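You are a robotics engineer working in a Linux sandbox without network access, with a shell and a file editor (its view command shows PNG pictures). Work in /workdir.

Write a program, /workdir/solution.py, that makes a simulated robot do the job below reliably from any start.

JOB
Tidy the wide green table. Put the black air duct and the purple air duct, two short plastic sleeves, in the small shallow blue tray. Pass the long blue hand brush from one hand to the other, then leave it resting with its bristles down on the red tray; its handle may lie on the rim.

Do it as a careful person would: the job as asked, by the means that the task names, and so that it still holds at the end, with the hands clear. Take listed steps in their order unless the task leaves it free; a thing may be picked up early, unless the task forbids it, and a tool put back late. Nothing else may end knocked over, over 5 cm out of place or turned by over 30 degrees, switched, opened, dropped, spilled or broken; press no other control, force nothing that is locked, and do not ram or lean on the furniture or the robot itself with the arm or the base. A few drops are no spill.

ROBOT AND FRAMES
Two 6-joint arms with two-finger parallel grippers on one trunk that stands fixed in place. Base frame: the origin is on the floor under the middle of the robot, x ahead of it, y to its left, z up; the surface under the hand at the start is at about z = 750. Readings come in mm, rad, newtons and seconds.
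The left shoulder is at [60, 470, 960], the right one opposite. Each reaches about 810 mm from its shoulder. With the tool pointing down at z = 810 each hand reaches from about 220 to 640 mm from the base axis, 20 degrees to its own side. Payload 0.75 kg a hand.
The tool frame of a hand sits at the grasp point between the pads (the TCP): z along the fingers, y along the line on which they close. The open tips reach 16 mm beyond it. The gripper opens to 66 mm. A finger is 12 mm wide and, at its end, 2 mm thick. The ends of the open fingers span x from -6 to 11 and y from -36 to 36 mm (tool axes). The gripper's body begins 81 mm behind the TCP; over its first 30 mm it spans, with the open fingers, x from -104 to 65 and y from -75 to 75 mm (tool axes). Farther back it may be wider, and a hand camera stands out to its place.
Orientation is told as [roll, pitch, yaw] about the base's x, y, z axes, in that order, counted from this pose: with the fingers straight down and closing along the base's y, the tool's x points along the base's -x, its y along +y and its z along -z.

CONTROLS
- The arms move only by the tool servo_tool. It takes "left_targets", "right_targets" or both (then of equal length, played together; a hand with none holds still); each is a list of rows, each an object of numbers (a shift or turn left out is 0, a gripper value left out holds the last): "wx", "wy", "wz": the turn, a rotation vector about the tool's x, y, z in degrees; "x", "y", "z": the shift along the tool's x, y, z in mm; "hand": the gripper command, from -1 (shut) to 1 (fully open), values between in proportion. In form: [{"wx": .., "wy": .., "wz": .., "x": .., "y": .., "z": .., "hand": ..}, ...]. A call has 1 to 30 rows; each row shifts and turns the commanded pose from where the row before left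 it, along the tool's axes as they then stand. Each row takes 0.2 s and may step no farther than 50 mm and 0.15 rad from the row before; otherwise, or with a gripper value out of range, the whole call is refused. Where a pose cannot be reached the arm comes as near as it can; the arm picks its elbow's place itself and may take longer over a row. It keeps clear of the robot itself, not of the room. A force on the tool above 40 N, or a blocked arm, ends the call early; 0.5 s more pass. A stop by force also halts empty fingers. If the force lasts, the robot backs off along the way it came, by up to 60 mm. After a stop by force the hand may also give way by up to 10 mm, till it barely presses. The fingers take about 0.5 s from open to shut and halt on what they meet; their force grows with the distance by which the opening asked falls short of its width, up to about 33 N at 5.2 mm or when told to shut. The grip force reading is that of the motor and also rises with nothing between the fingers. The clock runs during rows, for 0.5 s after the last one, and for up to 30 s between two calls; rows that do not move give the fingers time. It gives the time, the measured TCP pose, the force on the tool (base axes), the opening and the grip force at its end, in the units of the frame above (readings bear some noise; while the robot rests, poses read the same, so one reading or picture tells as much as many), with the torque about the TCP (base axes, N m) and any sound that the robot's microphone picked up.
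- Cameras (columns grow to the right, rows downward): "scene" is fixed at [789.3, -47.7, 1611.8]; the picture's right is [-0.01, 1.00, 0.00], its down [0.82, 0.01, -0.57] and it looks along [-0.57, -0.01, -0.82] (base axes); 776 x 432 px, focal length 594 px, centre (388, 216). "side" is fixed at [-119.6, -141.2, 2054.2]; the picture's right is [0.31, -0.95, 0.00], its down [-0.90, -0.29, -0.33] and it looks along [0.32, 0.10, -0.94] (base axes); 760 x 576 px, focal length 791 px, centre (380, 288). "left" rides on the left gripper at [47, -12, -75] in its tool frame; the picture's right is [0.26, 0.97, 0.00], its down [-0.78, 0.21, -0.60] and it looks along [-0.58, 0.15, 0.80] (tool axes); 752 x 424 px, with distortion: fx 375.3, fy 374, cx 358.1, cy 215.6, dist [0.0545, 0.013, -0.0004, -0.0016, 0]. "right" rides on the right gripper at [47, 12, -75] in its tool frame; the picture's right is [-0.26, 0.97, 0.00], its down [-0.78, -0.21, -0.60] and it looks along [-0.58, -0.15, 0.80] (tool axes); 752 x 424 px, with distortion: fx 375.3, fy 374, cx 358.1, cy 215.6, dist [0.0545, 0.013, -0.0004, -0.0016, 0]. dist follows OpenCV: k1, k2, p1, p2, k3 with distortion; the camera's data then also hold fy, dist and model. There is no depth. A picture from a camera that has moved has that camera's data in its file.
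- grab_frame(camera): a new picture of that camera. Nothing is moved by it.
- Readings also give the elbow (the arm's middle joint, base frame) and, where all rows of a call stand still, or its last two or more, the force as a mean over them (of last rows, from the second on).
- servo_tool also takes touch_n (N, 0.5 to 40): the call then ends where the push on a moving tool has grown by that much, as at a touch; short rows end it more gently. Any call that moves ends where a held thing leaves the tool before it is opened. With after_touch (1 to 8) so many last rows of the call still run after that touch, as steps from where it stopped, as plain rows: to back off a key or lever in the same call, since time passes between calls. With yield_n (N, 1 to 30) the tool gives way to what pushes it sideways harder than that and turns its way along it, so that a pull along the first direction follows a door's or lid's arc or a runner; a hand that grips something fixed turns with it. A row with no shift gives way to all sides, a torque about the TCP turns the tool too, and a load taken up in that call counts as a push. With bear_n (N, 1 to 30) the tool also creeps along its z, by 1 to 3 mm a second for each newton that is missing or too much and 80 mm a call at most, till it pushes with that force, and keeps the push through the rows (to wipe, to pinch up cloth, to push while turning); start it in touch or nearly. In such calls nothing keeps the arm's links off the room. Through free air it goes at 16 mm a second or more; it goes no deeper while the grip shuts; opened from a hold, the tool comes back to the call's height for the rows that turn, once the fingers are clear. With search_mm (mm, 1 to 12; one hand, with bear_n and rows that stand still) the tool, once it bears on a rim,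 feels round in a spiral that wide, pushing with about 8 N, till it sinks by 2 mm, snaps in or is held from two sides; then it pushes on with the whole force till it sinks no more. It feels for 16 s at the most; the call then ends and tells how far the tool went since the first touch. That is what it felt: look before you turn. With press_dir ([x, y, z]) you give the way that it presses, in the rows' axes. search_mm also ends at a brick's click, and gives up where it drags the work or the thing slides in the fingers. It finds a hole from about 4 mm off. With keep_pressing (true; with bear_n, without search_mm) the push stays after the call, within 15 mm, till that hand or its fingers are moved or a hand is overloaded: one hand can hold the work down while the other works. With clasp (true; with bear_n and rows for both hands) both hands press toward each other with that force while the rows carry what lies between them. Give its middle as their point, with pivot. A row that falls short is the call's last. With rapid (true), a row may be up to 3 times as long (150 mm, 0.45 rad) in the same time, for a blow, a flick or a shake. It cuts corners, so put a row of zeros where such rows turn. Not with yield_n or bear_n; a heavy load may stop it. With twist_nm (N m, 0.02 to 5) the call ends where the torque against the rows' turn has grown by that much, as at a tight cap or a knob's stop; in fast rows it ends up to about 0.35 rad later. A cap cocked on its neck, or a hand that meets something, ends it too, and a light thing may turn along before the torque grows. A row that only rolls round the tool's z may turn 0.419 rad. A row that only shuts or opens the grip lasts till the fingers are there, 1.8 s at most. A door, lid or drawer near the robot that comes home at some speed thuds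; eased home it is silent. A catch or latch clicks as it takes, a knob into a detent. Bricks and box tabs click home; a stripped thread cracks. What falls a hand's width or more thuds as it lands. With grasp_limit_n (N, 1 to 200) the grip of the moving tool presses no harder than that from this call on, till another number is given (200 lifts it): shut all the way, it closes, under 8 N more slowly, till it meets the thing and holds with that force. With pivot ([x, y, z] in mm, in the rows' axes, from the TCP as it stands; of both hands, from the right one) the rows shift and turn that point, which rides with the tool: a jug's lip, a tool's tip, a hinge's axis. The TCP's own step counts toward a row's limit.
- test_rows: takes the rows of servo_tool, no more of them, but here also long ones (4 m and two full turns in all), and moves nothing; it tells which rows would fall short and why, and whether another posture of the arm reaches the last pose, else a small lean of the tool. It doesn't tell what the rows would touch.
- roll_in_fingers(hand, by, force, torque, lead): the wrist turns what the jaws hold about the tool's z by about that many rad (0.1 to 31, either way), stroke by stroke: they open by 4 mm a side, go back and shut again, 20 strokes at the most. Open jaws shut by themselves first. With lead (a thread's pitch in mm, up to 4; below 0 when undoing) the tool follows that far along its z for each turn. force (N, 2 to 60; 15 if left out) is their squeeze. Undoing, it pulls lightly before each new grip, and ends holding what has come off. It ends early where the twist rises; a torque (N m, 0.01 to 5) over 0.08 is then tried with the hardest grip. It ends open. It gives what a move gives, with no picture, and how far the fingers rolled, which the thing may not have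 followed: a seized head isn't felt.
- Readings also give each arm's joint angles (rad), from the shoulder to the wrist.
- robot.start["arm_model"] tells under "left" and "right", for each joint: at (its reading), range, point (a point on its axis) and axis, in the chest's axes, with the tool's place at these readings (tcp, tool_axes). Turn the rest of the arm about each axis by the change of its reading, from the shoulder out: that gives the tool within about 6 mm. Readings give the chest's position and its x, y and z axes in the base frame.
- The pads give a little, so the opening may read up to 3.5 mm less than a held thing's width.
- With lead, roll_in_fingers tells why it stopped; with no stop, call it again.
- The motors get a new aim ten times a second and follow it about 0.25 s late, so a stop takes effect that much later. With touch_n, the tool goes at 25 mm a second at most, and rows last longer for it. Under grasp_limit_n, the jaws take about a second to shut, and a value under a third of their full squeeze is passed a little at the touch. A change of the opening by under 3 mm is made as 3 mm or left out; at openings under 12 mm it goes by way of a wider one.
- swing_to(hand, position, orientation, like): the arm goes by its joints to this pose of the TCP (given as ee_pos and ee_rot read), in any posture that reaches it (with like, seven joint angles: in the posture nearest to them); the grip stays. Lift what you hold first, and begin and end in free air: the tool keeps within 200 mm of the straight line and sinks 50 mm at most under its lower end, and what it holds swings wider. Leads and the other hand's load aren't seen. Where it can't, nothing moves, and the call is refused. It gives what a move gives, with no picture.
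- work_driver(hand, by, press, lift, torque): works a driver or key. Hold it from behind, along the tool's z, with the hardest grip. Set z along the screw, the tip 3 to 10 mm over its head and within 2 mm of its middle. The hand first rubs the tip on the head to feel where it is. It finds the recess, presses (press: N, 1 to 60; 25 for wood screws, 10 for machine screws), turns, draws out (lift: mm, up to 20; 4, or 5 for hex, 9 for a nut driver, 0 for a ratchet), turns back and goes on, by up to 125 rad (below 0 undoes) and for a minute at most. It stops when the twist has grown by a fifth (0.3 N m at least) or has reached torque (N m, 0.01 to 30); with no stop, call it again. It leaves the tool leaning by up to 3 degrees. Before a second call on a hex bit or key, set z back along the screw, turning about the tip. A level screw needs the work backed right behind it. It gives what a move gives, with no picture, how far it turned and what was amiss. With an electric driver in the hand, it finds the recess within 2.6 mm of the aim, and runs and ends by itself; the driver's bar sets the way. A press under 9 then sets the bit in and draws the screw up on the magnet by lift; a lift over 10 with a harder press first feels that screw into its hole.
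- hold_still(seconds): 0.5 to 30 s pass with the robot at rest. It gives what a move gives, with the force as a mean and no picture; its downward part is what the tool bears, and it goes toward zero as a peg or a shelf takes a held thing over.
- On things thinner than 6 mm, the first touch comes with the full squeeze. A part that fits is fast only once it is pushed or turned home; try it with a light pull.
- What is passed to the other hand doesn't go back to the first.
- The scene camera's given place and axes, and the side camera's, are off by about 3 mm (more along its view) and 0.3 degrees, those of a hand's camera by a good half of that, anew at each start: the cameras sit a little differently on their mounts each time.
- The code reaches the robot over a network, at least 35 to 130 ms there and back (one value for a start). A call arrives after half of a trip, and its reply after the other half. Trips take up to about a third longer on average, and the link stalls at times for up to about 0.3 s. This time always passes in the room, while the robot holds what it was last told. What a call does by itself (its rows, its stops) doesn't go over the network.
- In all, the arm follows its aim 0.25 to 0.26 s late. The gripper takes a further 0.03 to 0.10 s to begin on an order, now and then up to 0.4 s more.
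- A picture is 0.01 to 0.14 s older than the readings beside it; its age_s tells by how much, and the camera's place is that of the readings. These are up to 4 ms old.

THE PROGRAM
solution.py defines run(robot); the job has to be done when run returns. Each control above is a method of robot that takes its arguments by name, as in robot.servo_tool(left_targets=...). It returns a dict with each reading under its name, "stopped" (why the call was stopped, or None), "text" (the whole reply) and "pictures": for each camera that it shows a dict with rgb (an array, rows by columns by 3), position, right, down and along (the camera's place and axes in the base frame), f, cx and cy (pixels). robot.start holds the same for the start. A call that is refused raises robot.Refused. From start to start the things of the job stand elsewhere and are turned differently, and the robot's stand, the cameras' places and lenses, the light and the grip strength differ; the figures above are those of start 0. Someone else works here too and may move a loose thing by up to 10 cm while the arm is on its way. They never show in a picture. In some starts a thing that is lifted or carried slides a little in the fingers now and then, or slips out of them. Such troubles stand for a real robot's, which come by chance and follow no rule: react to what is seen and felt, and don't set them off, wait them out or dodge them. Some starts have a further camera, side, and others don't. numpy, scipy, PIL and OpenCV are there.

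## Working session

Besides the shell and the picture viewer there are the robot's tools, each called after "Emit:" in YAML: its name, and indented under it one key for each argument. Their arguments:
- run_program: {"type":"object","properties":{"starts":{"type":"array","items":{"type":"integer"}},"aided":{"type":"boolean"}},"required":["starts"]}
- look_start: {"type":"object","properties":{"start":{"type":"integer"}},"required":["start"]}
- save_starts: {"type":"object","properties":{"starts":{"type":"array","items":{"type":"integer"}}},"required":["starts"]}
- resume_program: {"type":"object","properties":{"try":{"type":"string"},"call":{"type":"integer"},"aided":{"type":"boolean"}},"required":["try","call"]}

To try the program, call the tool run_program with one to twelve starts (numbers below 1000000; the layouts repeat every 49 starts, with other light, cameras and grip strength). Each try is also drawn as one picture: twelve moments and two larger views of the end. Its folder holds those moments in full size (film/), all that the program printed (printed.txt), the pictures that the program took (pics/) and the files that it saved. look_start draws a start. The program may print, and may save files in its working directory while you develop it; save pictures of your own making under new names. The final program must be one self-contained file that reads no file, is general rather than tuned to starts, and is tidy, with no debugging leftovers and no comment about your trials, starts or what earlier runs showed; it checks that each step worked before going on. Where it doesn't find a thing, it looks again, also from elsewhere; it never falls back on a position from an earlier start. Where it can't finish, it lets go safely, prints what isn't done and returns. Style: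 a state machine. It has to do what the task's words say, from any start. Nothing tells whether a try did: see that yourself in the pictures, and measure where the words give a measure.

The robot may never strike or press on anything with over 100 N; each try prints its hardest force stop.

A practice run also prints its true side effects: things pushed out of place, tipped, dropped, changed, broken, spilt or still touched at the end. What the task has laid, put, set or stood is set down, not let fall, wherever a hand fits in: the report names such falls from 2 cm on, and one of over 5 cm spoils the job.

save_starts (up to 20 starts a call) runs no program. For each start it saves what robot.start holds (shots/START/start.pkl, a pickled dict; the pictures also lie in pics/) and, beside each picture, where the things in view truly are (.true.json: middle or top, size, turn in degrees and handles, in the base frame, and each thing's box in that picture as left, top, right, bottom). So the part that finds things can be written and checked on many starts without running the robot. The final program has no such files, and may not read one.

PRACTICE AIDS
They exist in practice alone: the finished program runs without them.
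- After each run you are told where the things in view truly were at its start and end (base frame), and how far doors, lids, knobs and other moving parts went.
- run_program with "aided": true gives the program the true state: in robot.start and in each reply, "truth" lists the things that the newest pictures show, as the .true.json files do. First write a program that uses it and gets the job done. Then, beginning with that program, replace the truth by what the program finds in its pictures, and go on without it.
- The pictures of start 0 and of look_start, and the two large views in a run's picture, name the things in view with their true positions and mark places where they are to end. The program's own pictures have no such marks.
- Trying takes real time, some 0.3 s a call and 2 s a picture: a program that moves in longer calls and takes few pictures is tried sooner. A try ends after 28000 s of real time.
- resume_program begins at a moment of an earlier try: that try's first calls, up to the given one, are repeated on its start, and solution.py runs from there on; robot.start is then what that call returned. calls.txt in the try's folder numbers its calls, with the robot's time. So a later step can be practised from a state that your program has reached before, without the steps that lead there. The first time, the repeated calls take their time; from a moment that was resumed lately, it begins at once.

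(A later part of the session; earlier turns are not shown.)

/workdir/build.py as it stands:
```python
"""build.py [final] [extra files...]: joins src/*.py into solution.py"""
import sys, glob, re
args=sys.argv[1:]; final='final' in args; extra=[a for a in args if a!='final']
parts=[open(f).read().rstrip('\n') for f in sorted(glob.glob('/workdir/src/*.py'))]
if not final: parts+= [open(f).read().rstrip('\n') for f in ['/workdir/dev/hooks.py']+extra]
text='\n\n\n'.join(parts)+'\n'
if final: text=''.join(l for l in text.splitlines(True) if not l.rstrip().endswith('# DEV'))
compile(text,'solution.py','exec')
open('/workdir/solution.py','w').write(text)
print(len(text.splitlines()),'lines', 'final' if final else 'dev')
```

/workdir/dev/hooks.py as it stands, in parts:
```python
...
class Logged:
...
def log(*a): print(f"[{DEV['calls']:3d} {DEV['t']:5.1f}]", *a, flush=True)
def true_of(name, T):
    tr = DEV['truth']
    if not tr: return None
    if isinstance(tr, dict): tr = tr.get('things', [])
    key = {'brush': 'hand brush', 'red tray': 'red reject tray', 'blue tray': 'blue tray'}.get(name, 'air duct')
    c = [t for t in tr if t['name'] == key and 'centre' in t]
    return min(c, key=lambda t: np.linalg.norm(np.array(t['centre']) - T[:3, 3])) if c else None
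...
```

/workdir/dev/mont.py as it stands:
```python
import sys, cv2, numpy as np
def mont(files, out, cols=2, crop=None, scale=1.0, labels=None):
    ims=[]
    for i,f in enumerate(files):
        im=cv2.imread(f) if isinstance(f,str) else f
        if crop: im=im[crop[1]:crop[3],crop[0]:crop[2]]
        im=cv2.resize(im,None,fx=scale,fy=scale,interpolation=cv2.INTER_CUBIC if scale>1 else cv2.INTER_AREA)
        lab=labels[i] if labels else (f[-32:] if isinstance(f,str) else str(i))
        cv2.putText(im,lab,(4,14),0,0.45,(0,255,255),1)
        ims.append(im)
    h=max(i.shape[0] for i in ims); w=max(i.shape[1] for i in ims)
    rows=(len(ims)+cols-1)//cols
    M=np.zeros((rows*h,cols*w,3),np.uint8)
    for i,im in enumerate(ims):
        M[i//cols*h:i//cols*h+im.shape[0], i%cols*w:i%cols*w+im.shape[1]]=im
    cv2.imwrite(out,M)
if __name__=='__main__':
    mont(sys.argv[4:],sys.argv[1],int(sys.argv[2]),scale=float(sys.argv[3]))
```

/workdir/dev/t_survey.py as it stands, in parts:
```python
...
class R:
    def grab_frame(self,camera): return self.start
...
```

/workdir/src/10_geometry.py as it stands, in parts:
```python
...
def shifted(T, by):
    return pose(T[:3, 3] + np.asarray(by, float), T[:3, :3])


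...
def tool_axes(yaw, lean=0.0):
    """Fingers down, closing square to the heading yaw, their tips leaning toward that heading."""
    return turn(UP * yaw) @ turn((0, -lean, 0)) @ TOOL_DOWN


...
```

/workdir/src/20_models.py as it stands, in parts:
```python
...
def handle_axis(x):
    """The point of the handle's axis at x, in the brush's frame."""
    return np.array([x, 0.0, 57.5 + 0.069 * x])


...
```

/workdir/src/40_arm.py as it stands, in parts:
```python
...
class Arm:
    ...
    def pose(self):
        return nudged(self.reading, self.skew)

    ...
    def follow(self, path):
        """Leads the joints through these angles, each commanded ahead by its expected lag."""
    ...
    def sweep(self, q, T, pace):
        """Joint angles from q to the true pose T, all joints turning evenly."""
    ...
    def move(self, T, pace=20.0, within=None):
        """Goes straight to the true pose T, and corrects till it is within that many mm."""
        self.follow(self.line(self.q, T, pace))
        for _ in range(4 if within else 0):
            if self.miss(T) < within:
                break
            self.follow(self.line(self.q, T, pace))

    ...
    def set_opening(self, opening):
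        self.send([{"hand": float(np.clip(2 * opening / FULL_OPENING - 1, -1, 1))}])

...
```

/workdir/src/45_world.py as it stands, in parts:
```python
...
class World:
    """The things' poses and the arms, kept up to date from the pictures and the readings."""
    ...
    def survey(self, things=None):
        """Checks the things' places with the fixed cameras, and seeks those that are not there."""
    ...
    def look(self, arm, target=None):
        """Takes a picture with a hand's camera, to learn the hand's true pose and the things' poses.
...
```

Emit:
run_program:
  starts: [7]
  aided: true

```text
start 7: the program ran to its end; ended at 124 s after 83 calls; force stops 0; side effects: none; picture: runs/006_start7/film.png
truly, at the start (base frame, mm): air duct middle [479.0, 91.0, 763.0], turned -75.0 degrees; blue tray middle [456.0, 197.0, 764.0], turned 172.0 degrees; air duct middle [476.0, 2.0, 763.0], turned 154.0 degrees; hand brush middle [301.0, -128.0, 789.0], turned -86.0 degrees; red reject tray middle [475.0, -200.0, 785.0], turned -90.0 degrees; fan power button middle [576.0, 195.0, 773.0], slid to -0.0 (shut 0.0, open 2.0); battery cell middle [595.0, 147.0, 768.0], turned -90.0 degrees; fan housing middle [595.0, 190.0, 774.0], turned -90.0 degrees; fan housing middle [589.0, -70.0, 774.0], turned -95.0 degrees; air duct middle [670.0, 150.0, 763.0], turned -90.0 degrees; motor shaft middle [672.0, -5.0, 780.0], turned to 0.0 degrees (shut 0.0, open 360.0); handle cover middle [598.0, 336.0, 760.0], turned -6.0 degrees; impeller middle [672.0, 255.0, 789.0], turned -90.0 degrees; motor core middle [672.0, -5.0, 764.0], turned -90.0 degrees; cell spring middle [583.0, -146.0, 764.0], slid to -0.0 (shut 0.0, open 3.0); handle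 cover middle [601.0, 336.0, 754.0], turned -3.0 degrees
truly, at the end (base frame, mm): air duct middle [479.0, 91.0, 763.0], turned -75.0 degrees; blue tray middle [456.0, 197.0, 764.0], turned 172.0 degrees; air duct middle [476.0, 2.0, 763.0], turned 154.0 degrees; hand brush middle [303.0, -129.0, 789.0], turned -86.0 degrees; red reject tray middle [475.0, -200.0, 785.0], turned -90.0 degrees; fan housing middle [589.0, -70.0, 774.0], turned -95.0 degrees; cell spring middle [583.0, -146.0, 764.0], slid to -0.0 (shut 0.0, open 3.0); fan power button middle [576.0, 195.0, 773.0], slid to -0.0 (shut 0.0, open 2.0); handle cover middle [598.0, 336.0, 760.0], turned -6.0 degrees; handle cover middle [598.0, 338.0, 751.0], turned 4.0 degrees; handle cover middle [601.0, 336.0, 754.0], turned -3.0 degrees; handle cover middle [604.0, 338.0, 757.0], turned 7.0 degrees; fan housing middle [595.0, 190.0, 774.0], turned -90.0 degrees; battery cell middle [595.0, 147.0, 768.0], turned -90.0 degrees; impeller middle [655.0, -160.0, 757.0], turned -90.0 degrees; motor shaft middle [672.0, -5.0, 780.0], turned to 0.0 degrees (shut 0.0, open 360.0)
truly, parts that move: fan power button slides from 0 (shut) to 2 (open) mm: -0 at the start, -0 to -0 on the way, -0 at the end; motor shaft turns from 0 (shut) to 360 (open) degrees: 0 at the start, 0 to 0 on the way, 0 at the end; cell spring slides from 0 (shut) to 3 (open) mm: -0 at the start, -0 to -0 on the way, -0 at the end
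rush [ 302.5 -124.7  789. ] rpy[-0.   0.  94.2] err[ 0.5  3.3 -0. ] yaw -86.0 tilt 0 86/86/158
[ 64  97.5] miss [0.7 2.2 3.1] [ 0.4 -0.5 -0.2]
[ 65  97.5] pic 25  right at [297.  -63.6 911.6] skew [ 6.3 -2.9  6.6] [ 2.3  1.5 -1.5]
     brush [ 303.1 -124.7  789. ] rpy[-0.   0.  93.9] err[ 1.1  3.3 -0. ] yaw -86.0 tilt 0 105/105/160
     purple duct [479.6   5.5 763. ] rpy[0. 0. 0.] err[ 3.6  3.5 -0. ] yaw 154.0 tilt 0 14/14/45
[ 67 100.9] miss [ 1.1 -0.6 -0.3] [ 0.2  0.2 -0.3] lag [-1.8 14.7 11.8 27.5 -0.8 -1.5] [-10.2 -24.9  -7.8   4.4  -5.  -24. ] F [ -7.2 -12.1   4.8]
[ 68 100.9] pic 26  right at [296.  -31.1 847.6] skew [ 6.7 -2.2  6.5] [ 2.5  1.4 -1.7]
     brush [ 303. -125.  789.] rpy[-0.   0.  94.1] err[ 1.  3. -0.] yaw -86.0 tilt 0 72/73/162
[ 69 102.3] miss [-1.3 -0.5  0.4] [-0.3  0.2  0.2] lag [-0.3 12.5 11.8 12.5 -0.8 -1.5] [-10.2 -24.9  -8.3   4.4  -0.2  -8.4] F [ -7.4 -12.3   4.7]
[ 70 103.5] miss [0.1 0.1 0.2] [-0.  -0.3  0.1] lag [ 0.8 11.6 11.8 10.5 -0.8 -1.5] [-10.2 -24.9  -7.7   4.4  -3.3  -9.4] F [ -6.2 -13.3   5.2]
[ 71 103.5] pic 27  right at [294.7  -5.7 816.5] skew [ 7.2 -1.9  7.4] [ 1.9  1.3 -1.6]
     brush [ 302.8 -125.6  789. ] rpy[-0.  0. 94.] err[ 0.8  2.4 -0. ] yaw -86.0 tilt 0 47/48/158
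[ 74 106.9] opening 21.4 33.1
[ 75 109.1] miss [-0.5  0.   3.1] [ 0.5 -0.1  0.4] lag [ 0.8 11.6 11.8 10.5  3.9 -5. ] [-10.2 -30.8  -5.4   5.   -3.3  -9.4] F [ -2.   -2.9 -12.1]
[ 76 109.1] pic 28  right at [295.2  -5.2 883.7] skew [ 7.2 -1.9  7.4] [ 1.9  1.3 -1.6]
[ 76 109.1] pic 29 load right at [295.2  -5.2 883.7] skew [ 7.2 -1.9  7.4] [ 1.9  1.3 -1.6]
     brush [ 308.6 -126.8  854.1] rpy[ 4.7 -1.3 97.1] err[ 7.6 -8.8 31.1] yaw -86.0 tilt 15 22/23/161
[ 76 109.1] opening 21.4
[ 78 113.1] pic 30  right at [295.5  -4.  885.8] skew [ 7.2 -1.9  7.4] [ 1.9  1.3 -1.6]
[ 78 113.1] pic 31 load right at [295.5  -4.  885.8] skew [ 7.2 -1.9  7.4] [ 1.9  1.3 -1.6]
     brush [ 309.5 -125.6  855.1] rpy[ 4.6 -1.5 97.6] err[ 8.5 -9.6 31.1] yaw -86.0 tilt 16 22/22/161
[ 78 113.1] opening 21.4
[ 80 119.5] miss [-1.9 -0.5 -1.5] [0.2 0.1 0.4] lag [ 0.8 13.6 16.5 29.3  3.9 -5. ] [-10.3 -30.8  -5.4   5.    0.2 -33.7] F [2.1 3.1 6.9]
[ 82 123.9] miss [-0.1  1.8 -0.7] [-0.1 -0.   0.4] lag [ 0.8 13.6  7.7 29.3  8.4 -2.5] [ -8.2 -24.   -5.4  -1.4   0.2 -33.7] F [ 8.1 12.7 -7.1]
[ 83 123.9] pic 32  right at [298.6 -56.9 877.3] skew [ 5.9 -2.   6.4] [ 2.2  1.5 -1.4]
     brush [ 303.3 -125.4  789. ] rpy[-0.   0.  93.7] err[ 0.3  3.6 -0. ] yaw -86.0 tilt 0 91/94/162
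```

```bash
cd /workdir; grep -v "^     \(red\|blue\|purple\|black\)" runs/006_start7/printed.txt | cut -c1-190 | head -90
```

```text
[  2   0.0] red tray [ 478.4 -199.1  785. ] rpy[ 0.  -0.  89.8] err[ 3.4  0.9 -0. ] yaw -90.0 tilt 0
[  2   0.0] blue tray [455.6 189.6 764. ] rpy[  0.    0.  172.4] err[-0.4 -7.4 -0. ] yaw 172.0 tilt 0
[  2   0.0] brush [ 304.2 -126.6  789. ] rpy[-0.  -0.  93.3] err[ 3.2  1.4 -0. ] yaw -86.0 tilt 0
[  2   0.0] purple duct [480.2   3.7 763. ] rpy[ 0. -0. -0.] err[ 4.2  1.7 -0. ] yaw 154.0 tilt 0
[  2   0.0] black duct [485.   91.9 763. ] rpy[-0.  0. -0.] err[ 6.   0.9 -0. ] yaw -75.0 tilt 0
[  4  11.9] miss [-1.1 -1.2 -0.9] [-0.1  0.1  0.2]
[  5  11.9] pic 1  right at [ 308.5 -117.9  925.7] skew [ 3.9 -0.1  3.2] [ 0.9  1.4 -0.7]
     brush [ 303.9 -125.8  789. ] rpy[-0.  -0.  93.7] err[ 2.9  2.2 -0. ] yaw -86.0 tilt 0 119/119/162
[  7  14.9] miss [ 0.9 -1.3 -1.1] [ 0.  -0.2 -0.1] lag [ 0.6 11.  14.3  5.6  7.   1.1] [ -2.3 -20.  -11.   -3.  -12.4  -8.6] F [3. 3. 7.]
[  8  14.9] pic 2  right at [ 302.3 -113.3  851.1] skew [ 4.4 -1.   2.6] [ 0.8  1.6 -0.9]
     brush [ 303.3 -125.3  789. ] rpy[-0.  0. 94.] err[ 2.3  2.7 -0. ] yaw -86.0 tilt 0 83/83/159
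[  9  16.3] miss [-1.9 -2.5 -1.6] [-0.2  0.4 -0.1] lag [-1.1  9.4 14.3 11.   7.   1.1] [ -2.3 -20.   -2.3  -3.  -11.2 -11.4] F [ -7.4 -12.1   3.1]
[ 10  17.7] miss [-0.4  0.3 -0.8] [0.  0.1 0.1] lag [-0.6 12.  14.3 14.   7.   1.1] [ -2.3 -20.   -3.3  -3.  -11.  -15.9] F [ -6.7 -10.9   4.7]
[ 11  17.7] pic 3  right at [301.3 -97.8 813.1] skew [4.1 0.  3.5] [ 1.1  2.  -1. ]
     brush [ 303.1 -125.7  789. ] rpy[-0.   0.  94.2] err[ 2.1  2.3 -0. ] yaw -86.0 tilt 0 59/61/158
[ 14  21.2] opening 33.0 33.0
[ 15  23.4] miss [2.8 3.  7.1] [ 0.9 -0.7 -0.2] lag [-0.6 12.  14.3 14.   5.3  3. ] [ -2.3 -31.1 -11.4  -4.2 -11.  -15.9] F [ -1.2  -2.8 -12.5]
[ 16  23.4] pic 4  right at [298.1 -99.  876.2] skew [4.1 0.  3.5] [ 1.1  2.  -1. ]
[ 16  23.4] pic 5 load right at [298.1 -99.  876.2] skew [4.1 0.  3.5] [ 1.1  2.  -1. ]
     brush [ 302.7 -131.6  853.1] rpy[-0.1 -2.7 97.2] err[ 5.7 -6.6  5.1] yaw -86.0 tilt 13 35/43/158
[ 16  23.4] opening 32.3
[ 18  27.6] pic 6  right at [299.2 -98.2 878.4] skew [4.1 0.  3.5] [ 1.1  2.  -1. ]
[ 18  27.6] pic 7 load right at [299.2 -98.2 878.4] skew [4.1 0.  3.5] [ 1.1  2.  -1. ]
     brush [ 304.3 -131.6  855.1] rpy[-1. -4. 97.] err[ 6.3 -8.6  6.1] yaw -86.0 tilt 14 34/44/158
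[ 18  27.6] opening 32.3
[ 20  34.4] miss [-0.4 -0.8 -2.2] [-0.1 -0.1 -0. ] lag [-0.6 15.2 18.3 14.2  5.3  3. ] [ -2.3 -31.1 -11.4  -4.2 -17.7 -17. ] F [ 2.2  1.9 13.5]
[ 22  38.7] miss [ 3.1  2.4 -0.1] [ 0.4 -0.2 -0.2] lag [-0.6 15.2 10.1 14.2 -0.9  0.7] [ -4.4 -23.2 -11.4  -0.8 -17.7 -17. ] F [ 8.6 12.5 -4.1]
[ 23  38.7] pic 8  right at [ 301.5 -126.5  888. ] skew [ 4.6 -0.6  3.4] [ 1.   1.9 -0.9]
     brush [ 303.  -125.4  789. ] rpy[-0.  0. 94.] err[ 2.   2.6 -0. ] yaw -86.0 tilt 0 99/99/158
[ 24  40.7] miss [-2.  -0.3 -0.1] [-0.2  0.7  0.3]
[ 25  40.7] pic 9  right at [304.  -87.2 913.8] skew [ 6.8 -1.5  5.2] [ 1.5  1.  -1.4]
     brush [ 302.7 -125.7  789. ] rpy[-0.  0. 94.] err[ 1.7  2.3 -0. ] yaw -86.0 tilt 0 112/113/158
[ 27  44.3] miss [-0.7  0.  -0.8] [-0.  -0.1 -0. ] lag [ 1.5 15.7  7.6 14.7 -0.9  0.7] [ -5.2 -22.   -9.   -0.8  -7.4 -14.9] F [-6.6 -9.9  5.7]
[ 28  44.3] pic 10  right at [298.9 -58.8 847. ] skew [ 7.3 -2.   5.6] [ 1.8  1.3 -1.5]
     brush [ 302.2 -125.1  789. ] rpy[-0.   0.  94.2] err[ 1.2  2.9 -0. ] yaw -86.0 tilt 0 72/76/162
[ 29  45.9] miss [-0.5 -0.1  0.8] [-0.2  0.2  0.3] lag [ 1.  14.6  7.6 -3.6 -0.9  0.7] [ -5.2 -22.  -13.2  -0.8   0.9   2.2] F [ -7.2 -10.4   5. ]
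[ 30  47.1] miss [-0.6  0.4  1. ] [ 0.  -0.2 -0.2] lag [ 4.9 10.5  7.6 -2.3 -0.9  0.7] [ -5.2 -22.   -9.9  -0.8  -6.4   4.4] F [ -6.9 -11.    5.7]
[ 31  47.1] pic 11  right at [296.1 -33.1 814.6] skew [ 7.8 -4.1  7. ] [ 1.4  1.3 -1.3]
     brush [ 301.8 -124.4  789. ] rpy[-0.   0.  94.1] err[ 0.8  3.6 -0. ] yaw -86.0 tilt 0 49/50/158
[ 34  50.6] opening 21.4 32.9
[ 35  52.7] miss [-0.4  1.2  4.2] [0.7 0.1 0.3] lag [ 4.9 10.5  7.6 -2.3  6.8 -5. ] [ -5.2 -28.  -11.3   5.   -6.4   4.4] F [ -1.4  -2.7 -10.6]
[ 36  52.7] pic 12  right at [296.3 -33.8 880.3] skew [ 7.8 -4.1  7. ] [ 1.4  1.3 -1.3]
[ 36  52.7] pic 13 load right at [296.3 -33.8 880.3] skew [ 7.8 -4.1  7. ] [ 1.4  1.3 -1.3]
     brush [ 309.3 -126.9  855.7] rpy[ 6.3 -2.5 98.8] err[ 9.3 -7.9 29.7] yaw -85.0 tilt 17 23/26/159
[ 36  52.7] opening 21.4
[ 38  56.8] pic 14  right at [296.6 -32.6 882.5] skew [ 7.8 -4.1  7. ] [ 1.4  1.3 -1.3]
[ 38  56.8] pic 15 load right at [296.6 -32.6 882.5] skew [ 7.8 -4.1  7. ] [ 1.4  1.3 -1.3]
     brush [ 309.9 -125.7  857.3] rpy[ 6.4 -3.  99. ] err[ 8.9 -8.7 30.3] yaw -85.0 tilt 17 23/26/159
[ 38  56.8] opening 21.4
[ 40  63.3] miss [-1.2  0.4 -2.4] [0.2 0.5 0.3] lag [ 4.9 18.5  6.4 17.7  6.8 -5. ] [ -7.  -28.  -11.3   5.    2.  -16.9] F [2.1 4.8 6. ]
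[ 42  67.6] miss [-0.9 -1.6 -1.5] [-0.5  0.  -0.2] lag [ 4.9 18.5 11.  17.7  2.5  8.4] [ -5.  -29.6 -11.3  -6.2   2.  -16.9] F [ 9.2 11.8 -6.8]
[ 43  67.6] pic 16  right at [299.3 -79.9 877.6] skew [ 5.7 -2.4  6.1] [ 2.3  1.7 -1.6]
     brush [ 302.7 -124.5  789. ] rpy[-0.   0.  94.3] err[-0.3  3.5 -0. ] yaw -86.0 tilt 0 89/89/159
[ 44  69.3] miss [ 0.1 -0.3  0.2] [0.1 0.3 0.2]
[ 45  69.3] pic 17  right at [ 301.7 -120.5  909. ] skew [ 5.5 -2.3  6.1] [ 2.8  1.7 -1.5]
     brush [ 302.8 -124.1  789. ] rpy[-0.   0.  94.2] err[-0.2  3.9 -0. ] yaw -86.0 tilt 0 107/107/158
[ 47  73.1] miss [ 1.6 -2.4  0. ] [-0.  -0.2 -0.4] lag [-0.1 14.5  8.5 21.6 11.4  3.8] [ -8.8 -27.3  -4.8  -3.6  -3.4 -23. ] F [ -7.9 -11.7   4.8]
[ 48  73.1] pic 18  right at [298.8 -88.9 842.8] skew [ 5.7 -1.9  5.5] [ 2.4  1.8 -1.7]
     brush [ 302.6 -124.6  789. ] rpy[-0.   0.  94.4] err[-0.4  3.4 -0. ] yaw -86.0 tilt 0 68/68/158
[ 49  74.4] miss [0.2 0.2 0.3] [-0.   0.1  0.1] lag [-1.  15.   8.5 14.6 11.4  3.8] [ -8.8 -27.3  -7.9  -3.6   0.8 -17. ] F [ -6.  -10.3   4.6]
[ 50  75.6] miss [0.5 0.6 0.3] [-0.   0.1  0.1] lag [-1.8 16.4  8.5  4.1 11.4  3.8] [ -8.8 -27.3 -13.   -3.6   5.   -7.3] F [ -6.9 -10.5   5.7]
[ 51  75.6] pic 19  right at [297.6 -65.2 812. ] skew [ 6.  -1.4  6. ] [ 1.9  1.8 -1.6]
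     brush [ 302.5 -125.3  789. ] rpy[-0.   0.  94.3] err[-0.5  2.7 -0. ] yaw -86.0 tilt 0 51/54/159
[ 54  79.0] opening 21.4 32.3
[ 55  81.3] miss [ 0.7 -0.4  1. ] [ 0.4 -0.2 -0.4] lag [-1.8 16.4  8.5  4.1  3.4 -5. ] [ -8.8 -32.1  -6.8   5.    5.   -7.3] F [ -2.9  -0.8 -12.1]
[ 56  81.3] pic 20  right at [297.6 -63.9 881.1] skew [ 6.  -1.4  6. ] [ 1.9  1.8 -1.6]
[ 56  81.3] pic 21 load right at [297.6 -63.9 881.1] skew [ 6.  -1.4  6. ] [ 1.9  1.8 -1.6]
     brush [ 305.  -126.9  859.8] rpy[ 2.1 -3.2 97.1] err[ 4.  -9.9 25.8] yaw -85.0 tilt 21 17/21/159
[ 56  81.3] opening 21.4
[ 58  85.3] pic 22  right at [298.3 -62.8 883.1] skew [ 6.  -1.4  6. ] [ 1.9  1.8 -1.6]
[ 58  85.3] pic 23 load right at [298.3 -62.8 883.1] skew [ 6.  -1.4  6. ] [ 1.9  1.8 -1.6]
     brush [ 305.9 -125.7  861.6] rpy[ 2.  -3.3 97.3] err[  3.9 -10.7  25.6] yaw -84.0 tilt 21 16/21/159
[ 58  85.3] opening 21.4
[ 60  92.0] miss [ 0.4 -0.5 -1.6] [-0.2 -0.2 -0.4] lag [-1.8 18.  12.2 14.1  3.4 -5. ] [ -6.8 -32.1  -6.8   5.   -5.9 -13.8] F [1.  1.8 8.2]
[ 62  95.9] miss [ 0.1 -0.3 -1.6] [0.1 0.1 0.4] lag [-1.8 18.  11.8 14.1  8.  -5. ] [-10.2 -24.9  -6.8   5.   -5.9 -13.8] F [ 9.3 11.  -6.9]
[ 63  95.9] pic 24  right at [ 301.9 -115.3  873.8] skew [ 6.  -2.1  5.4] [ 2.2  1.7 -1.5]
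     brush [ 302.5 -124.7  789. ] rpy[-0.   0.  94.2] err[ 0.5  3.3 -0. ] yaw -86.0 tilt 0 86/86/158
[ 64  97.5] miss [0.7 2.2 3.1] [ 0.4 -0.5 -0.2]
[ 65  97.5] pic 25  right at [297.  -63.6 911.6] skew [ 6.3 -2.9  6.6] [ 2.3  1.5 -1.5]
     brush [ 303.1 -124.7  789. ] rpy[-0.   0.  93.9] err[ 1.1  3.3 -0. ] yaw -86.0 tilt 0 105/105/160
[ 67 100.9] miss [ 1.1 -0.6 -0.3] [ 0.2  0.2 -0.3] lag [-1.8 14.7 11.8 27.5 -0.8 -1.5] [-10.2 -24.9  -7.8   4.4  -5.  -24. ] F [ -7.2 -12.1   4.8]
[ 68 100.9] pic 26  right at [296.  -31.1 847.6] skew [ 6.7 -2.2  6.5] [ 2.5  1.4 -1.7]
     brush [ 303. -125.  789.] rpy[-0.   0.  94.1] err[ 1.  3. -0.] yaw -86.0 tilt 0 72/73/162
[ 69 102.3] miss [-1.3 -0.5  0.4] [-0.3  0.2  0.2] lag [-0.3 12.5 11.8 12.5 -0.8 -1.5] [-10.2 -24.9  -8.3   4.4  -0.2  -8.4] F [ -7.4 -12.3   4.7]
[ 70 103.5] miss [0.1 0.1 0.2] [-0.  -0.3  0.1] lag [ 0.8 11.6 11.8 10.5 -0.8 -1.5] [-10.2 -24.9  -7.7   4.4  -3.3  -9.4] F [ -6.2 -13.3   5.2]
[ 71 103.5] pic 27  right at [294.7  -5.7 816.5] skew [ 7.2 -1.9  7.4] [ 1.9  1.3 -1.6]
     brush [ 302.8 -125.6  789. ] rpy[-0.  0. 94.] err[ 0.8  2.4 -0. ] yaw -86.0 tilt 0 47/48/158
[ 74 106.9] opening 21.4 33.1
[ 75 109.1] miss [-0.5  0.   3.1] [ 0.5 -0.1  0.4] lag [ 0.8 11.6 11.8 10.5  3.9 -5. ] [-10.2 -30.8  -5.4   5.   -3.3  -9.4] F [ -2.   -2.9 -12.1]
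[ 76 109.1] pic 28  right at [295.2  -5.2 883.7] skew [ 7.2 -1.9  7.4] [ 1.9  1.3 -1.6]
```

View /workdir/runs/006_start7/film.png

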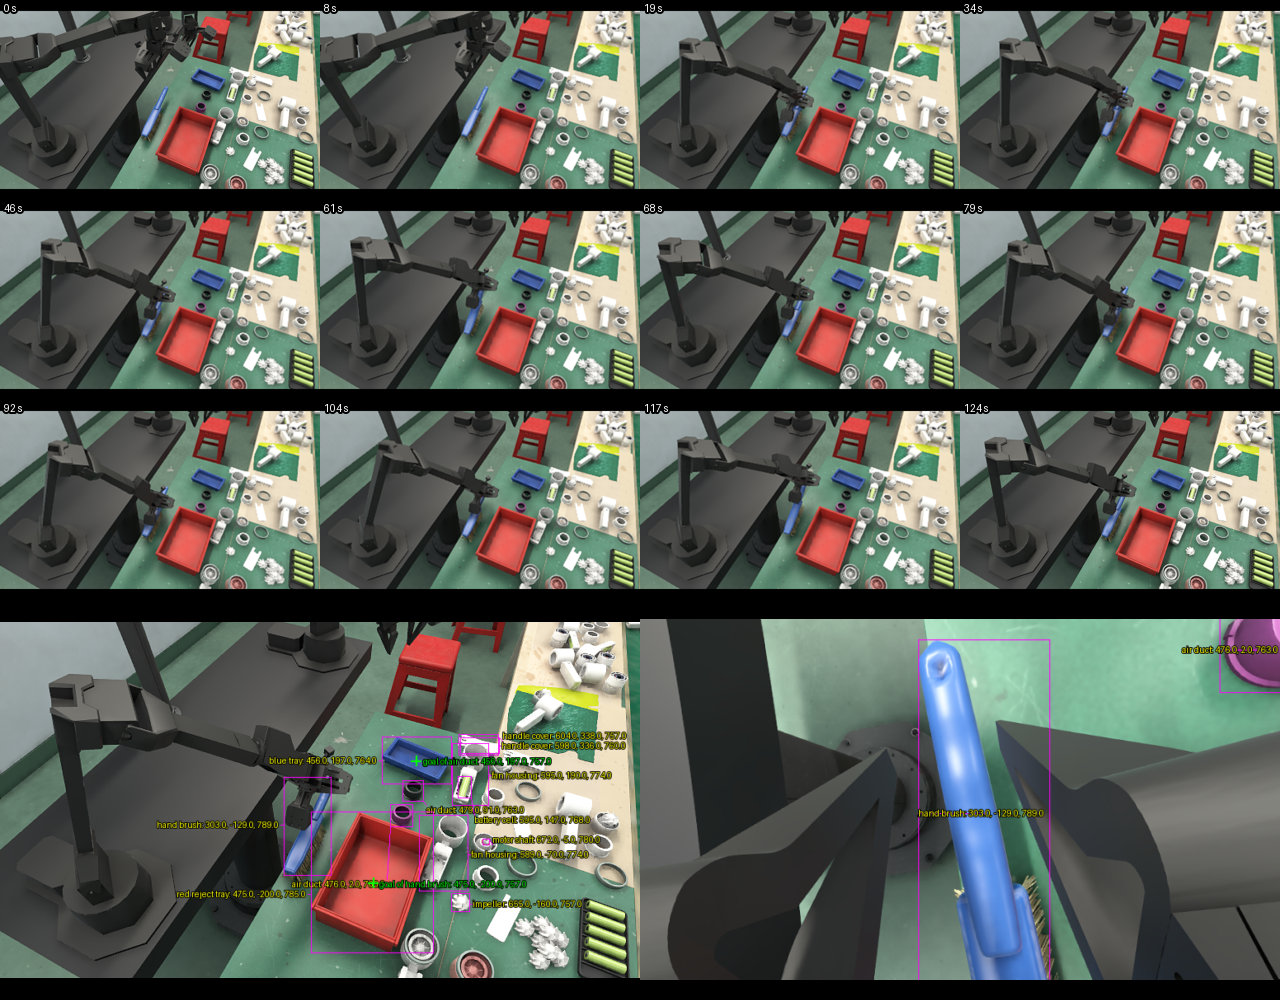

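```bash
cd /workdir; ls runs/006_start7/film; python3 dev/mont.py dev/m1.png 2 0.9 runs/006_start7/dbg_00{2,3,5}.jpg runs/006_start7/dbg_01{1,3}.jpg runs/006_start7/dbg_021.jpg; cat runs/006_start7/calls.txt | sed -n 10,22p | cut -c1-200
```

```text
00_0s.png
01_8s.png
02_19s.png
03_34s.png
04_46s.png
05_61s.png
06_68s.png
07_79s.png
08_92s.png
09_104s.png
10_117s.png
11_124s.png
10 17.7 s servo_tool
11 17.9 s grab_frame
12 19.2 s servo_tool
13 20.1 s servo_tool
14 21.2 s hold_still
15 23.4 s servo_tool
16 23.6 s grab_frame
17 27.6 s hold_still
18 27.7 s grab_frame
19 31.9 s hold_still
20 34.4 s servo_tool
21 36.3 s servo_tool
22 38.7 s servo_tool
```

View /workdir/dev/m1.png

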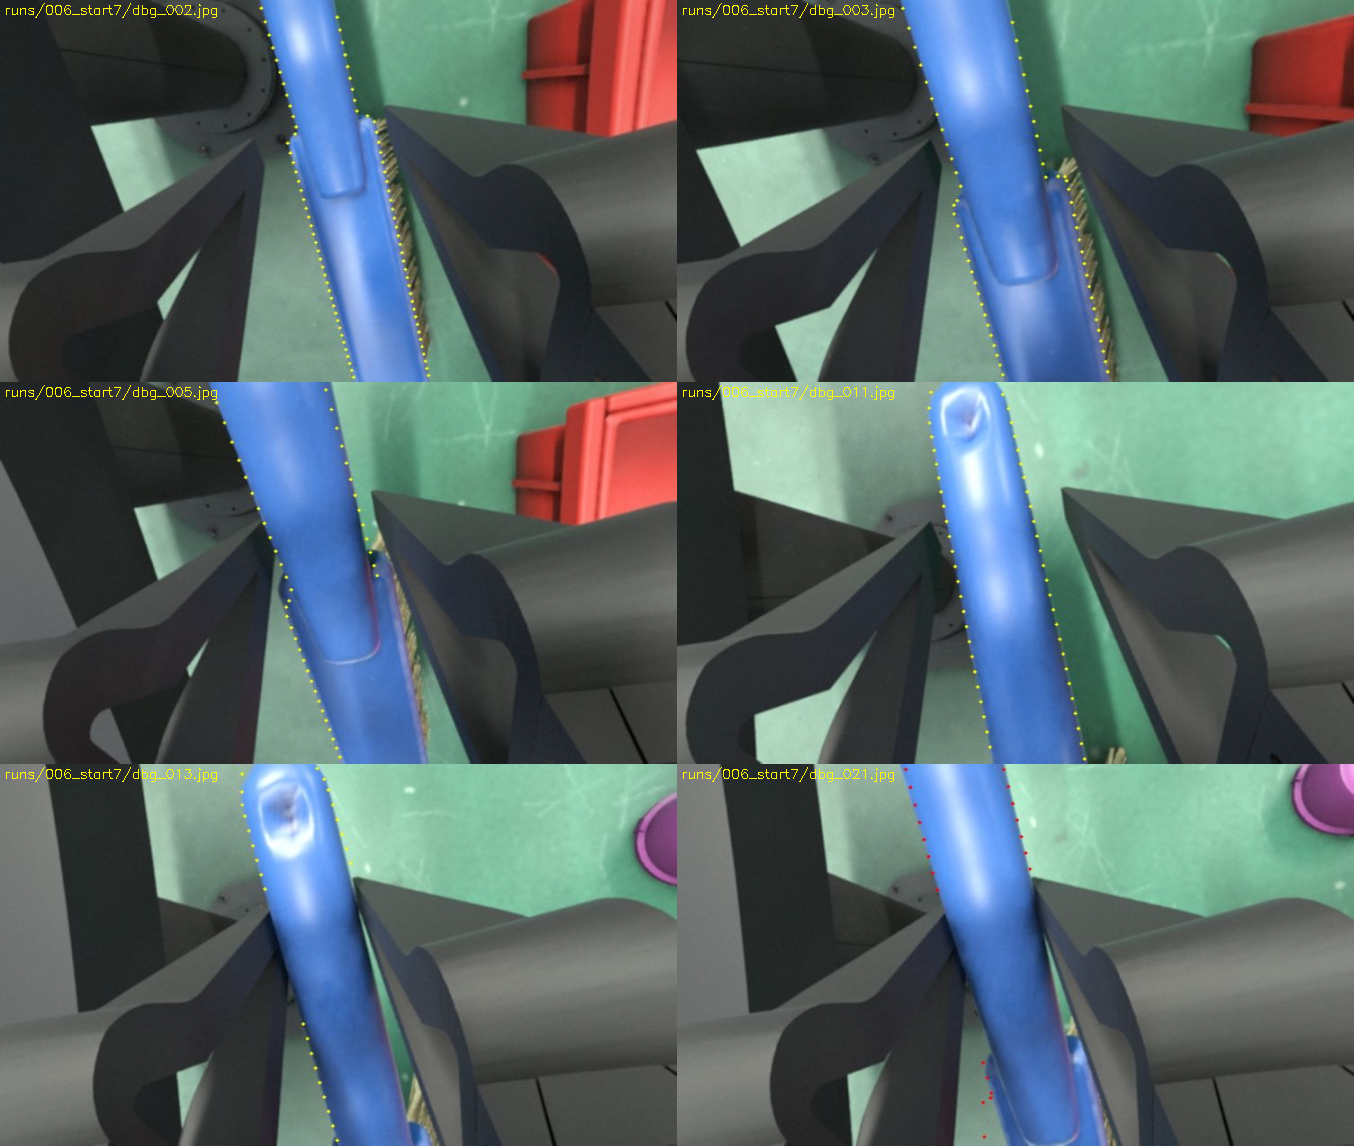

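```bash
cd /workdir; cat > /tmp/exp2.py <<'E'
def run(robot):
    robot=Logged(robot)
    World.debug=lambda *a,**k:None
    w=World(robot); w.survey()
    R,L=w.arms['right'],w.arms['left']; b=w.things['brush']
    def trial(A,x,lean,depth,flip,z=None):
        ax=tool_axes(0,-math.radians(lean)) if flip else tool_axes(math.pi,math.radians(lean))
        p=handle_axis(x) if z is None else np.array([x,0,z])
        G=pose(p-ax@(5.2-0.085*depth,0,15-depth),ax)
        far=b.pose@G@pose((0,0,-70-depth))
        A.follow(A.sweep(A.q,shifted(far,(0,0,25)),45))
        w.look(A,b); A.set_opening(50)
        A.move(b.pose@G@pose((0,0,-25-depth))); w.look(A,b)
        A.move(b.pose@G,pace=10,within=2.5)
        A.set_opening(0); f=robot.hold_still(seconds=0.5)[A.side+'_finger_force']
        T0=A.pose
        A.move(shifted(T0,(0,0,70)),pace=10); out=[]
        for k in range(2):
            robot.grab_frame(camera=A.side); t=true_of('brush',b.pose); out.append((t['tilt'],t['centre']))
            if k==0: robot.hold_still(seconds=2)
        log(A.side,x,lean,depth,flip,'open',A.opening,f,'F',A.force,out)
        A.move(shifted(T0,(0,0,-2)),pace=8); A.set_opening(50)
        A.move(A.pose@pose((0,0,-50-depth)),pace=20)
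    L.follow(L.sweep(L.q,pose((330,330,1000),tool_axes(-0.5)),45))
    for x in (-100,-70,-40,-10,8): trial(R,x,0,10,False,52)
    trial(R,45,0,30,False)
    trial(R,80,0,35,False)
    R.move(shifted(R.pose,(0,0,100))); R.follow(R.sweep(R.q,pose((330,-400,1000),tool_axes(0.5)),45))
    for x,lean,depth in ((100,45,25),(100,45,38),(110,65,15),(110,65,28),(60,45,25)): trial(L,x,lean,depth,False)
E
python3 build.py /tmp/exp2.py
```

```text
943 lines dev
```

Emit:
run_program:
  starts: [7]
  aided: true

```text
start 7: the program ran to its end; ended at 250 s after 186 calls; force stops 0; side effects: none; picture: runs/007_start7/film.png
truly, at the start (base frame, mm): air duct middle [479.0, 91.0, 763.0], turned -75.0 degrees; blue tray middle [456.0, 197.0, 764.0], turned 172.0 degrees; air duct middle [476.0, 2.0, 763.0], turned 154.0 degrees; hand brush middle [301.0, -128.0, 789.0], turned -86.0 degrees; red reject tray middle [475.0, -200.0, 785.0], turned -90.0 degrees; fan power button middle [576.0, 195.0, 773.0], slid to -0.0 (shut 0.0, open 2.0); battery cell middle [595.0, 147.0, 768.0], turned -90.0 degrees; fan housing middle [595.0, 190.0, 774.0], turned -90.0 degrees; fan housing middle [589.0, -70.0, 774.0], turned -95.0 degrees; air duct middle [670.0, 150.0, 763.0], turned -90.0 degrees; motor shaft middle [672.0, -5.0, 780.0], turned to 0.0 degrees (shut 0.0, open 360.0); handle cover middle [598.0, 336.0, 760.0], turned -6.0 degrees; impeller middle [672.0, 255.0, 789.0], turned -90.0 degrees; motor core middle [672.0, -5.0, 764.0], turned -90.0 degrees; cell spring middle [583.0, -146.0, 764.0], slid to -0.0 (shut 0.0, open 3.0); handle cover middle [601.0, 336.0, 754.0], turned -3.0 degrees
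truly, at the end (base frame, mm): air duct middle [479.0, 91.0, 763.0], turned -75.0 degrees; blue tray middle [456.0, 197.0, 764.0], turned 172.0 degrees; air duct middle [476.0, 2.0, 763.0], turned 154.0 degrees; hand brush middle [320.0, -144.0, 789.0], turned -87.0 degrees; red reject tray middle [475.0, -200.0, 785.0], turned -90.0 degrees; fan housing middle [589.0, -70.0, 774.0], turned -95.0 degrees; cell spring middle [583.0, -146.0, 764.0], slid to -0.0 (shut 0.0, open 3.0); fan power button middle [581.0, -356.0, 773.0], slid to -0.0 (shut 0.0, open 2.0); trim ring middle [600.0, -309.0, 816.0], turned -90.0 degrees; battery cell middle [595.0, 147.0, 768.0], turned -90.0 degrees; handle cover middle [600.0, -397.0, 781.0], turned -90.0 degrees; air duct middle [600.0, -306.0, 799.0], turned -90.0 degrees; impeller middle [600.0, -306.0, 797.0], turned -90.0 degrees; hand fan middle [600.0, -361.0, 774.0], turned -90.0 degrees; motor shaft middle [672.0, -5.0, 780.0], turned to 0.0 degrees (shut 0.0, open 360.0); motor core middle [672.0, -5.0, 764.0], turned -90.0 degrees
truly, parts that move: fan power button slides from 0 (shut) to 2 (open) mm: -0 at the start, -0 to -0 on the way, -0 at the end; motor shaft turns from 0 (shut) to 360 (open) degrees: 0 at the start, 0 to 0 on the way, 0 at the end; cell spring slides from 0 (shut) to 3 (open) mm: -0 at the start, -0 to -0 on the way, -0 at the end
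[ 15  23.6] right -100 0 10 False open 35.6 33.1 F [ -2.   -0.9 -13.3] [(1, [298.0, -127.0, 857.0]), (1, [298.0, -127.0, 858.0])]
[ 30  42.9] right -70 0 10 False open 35.6 34.0 F [ -1.8  -1.5 -12.8] [(1, [297.0, -129.0, 855.0]), (1, [298.0, -128.0, 856.0])]
[ 45  62.1] right -40 0 10 False open 35.6 32.9 F [ -1.9  -1.5 -11.9] [(0, [299.0, -127.0, 855.0]), (0, [299.0, -126.0, 857.0])]
[ 60  81.4] right -10 0 10 False open 35.6 33.2 F [ -1.3  -2.2 -12.5] [(0, [298.0, -127.0, 855.0]), (0, [299.0, -126.0, 857.0])]
[ 75 100.3] right 8 0 10 False open 35.6 33.4 F [ -1.1  -3.1 -12.5] [(1, [298.0, -129.0, 855.0]), (1, [299.0, -128.0, 856.0])]
[ 90 119.9] right 45 0 30 False open 18.2 33.4 F [ -0.9  -1.7 -11. ] [(1, [298.0, -126.0, 859.0]), (1, [299.0, -125.0, 860.0])]
[105 140.1] right 80 0 35 False open 16.2 32.8 F [  0.4   0.  -10.4] [(20, [301.0, -121.0, 833.0]), (21, [301.0, -120.0, 834.0])]
[122 169.1] left 100 45 25 False open 21.4 33.3 F [  0.7  -1.6 -10.2] [(18, [309.0, -120.0, 829.0]), (18, [309.0, -120.0, 830.0])]
[138 189.1] left 100 45 38 False open 19.1 33.1 F [  0.5  -1.4 -11.8] [(11, [310.0, -125.0, 841.0]), (11, [310.0, -126.0, 843.0])]
[153 207.9] left 110 65 15 False open 21.4 33.1 F [  9.1 -10.8 -12.3] [(16, [312.0, -120.0, 824.0]), (16, [312.0, -119.0, 825.0])]
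[168 225.9] left 110 65 28 False open 21.4 33.5 F [  9.3 -12.1 -13.2] [(18, [315.0, -123.0, 829.0]), (18, [315.0, -123.0, 829.0])]
[183 244.8] left 60 45 25 False open 21.4 33.3 F [  0.8  -2.2 -12.1] [(8, [316.0, -141.0, 844.0]), (8, [316.0, -142.0, 846.0])]
```

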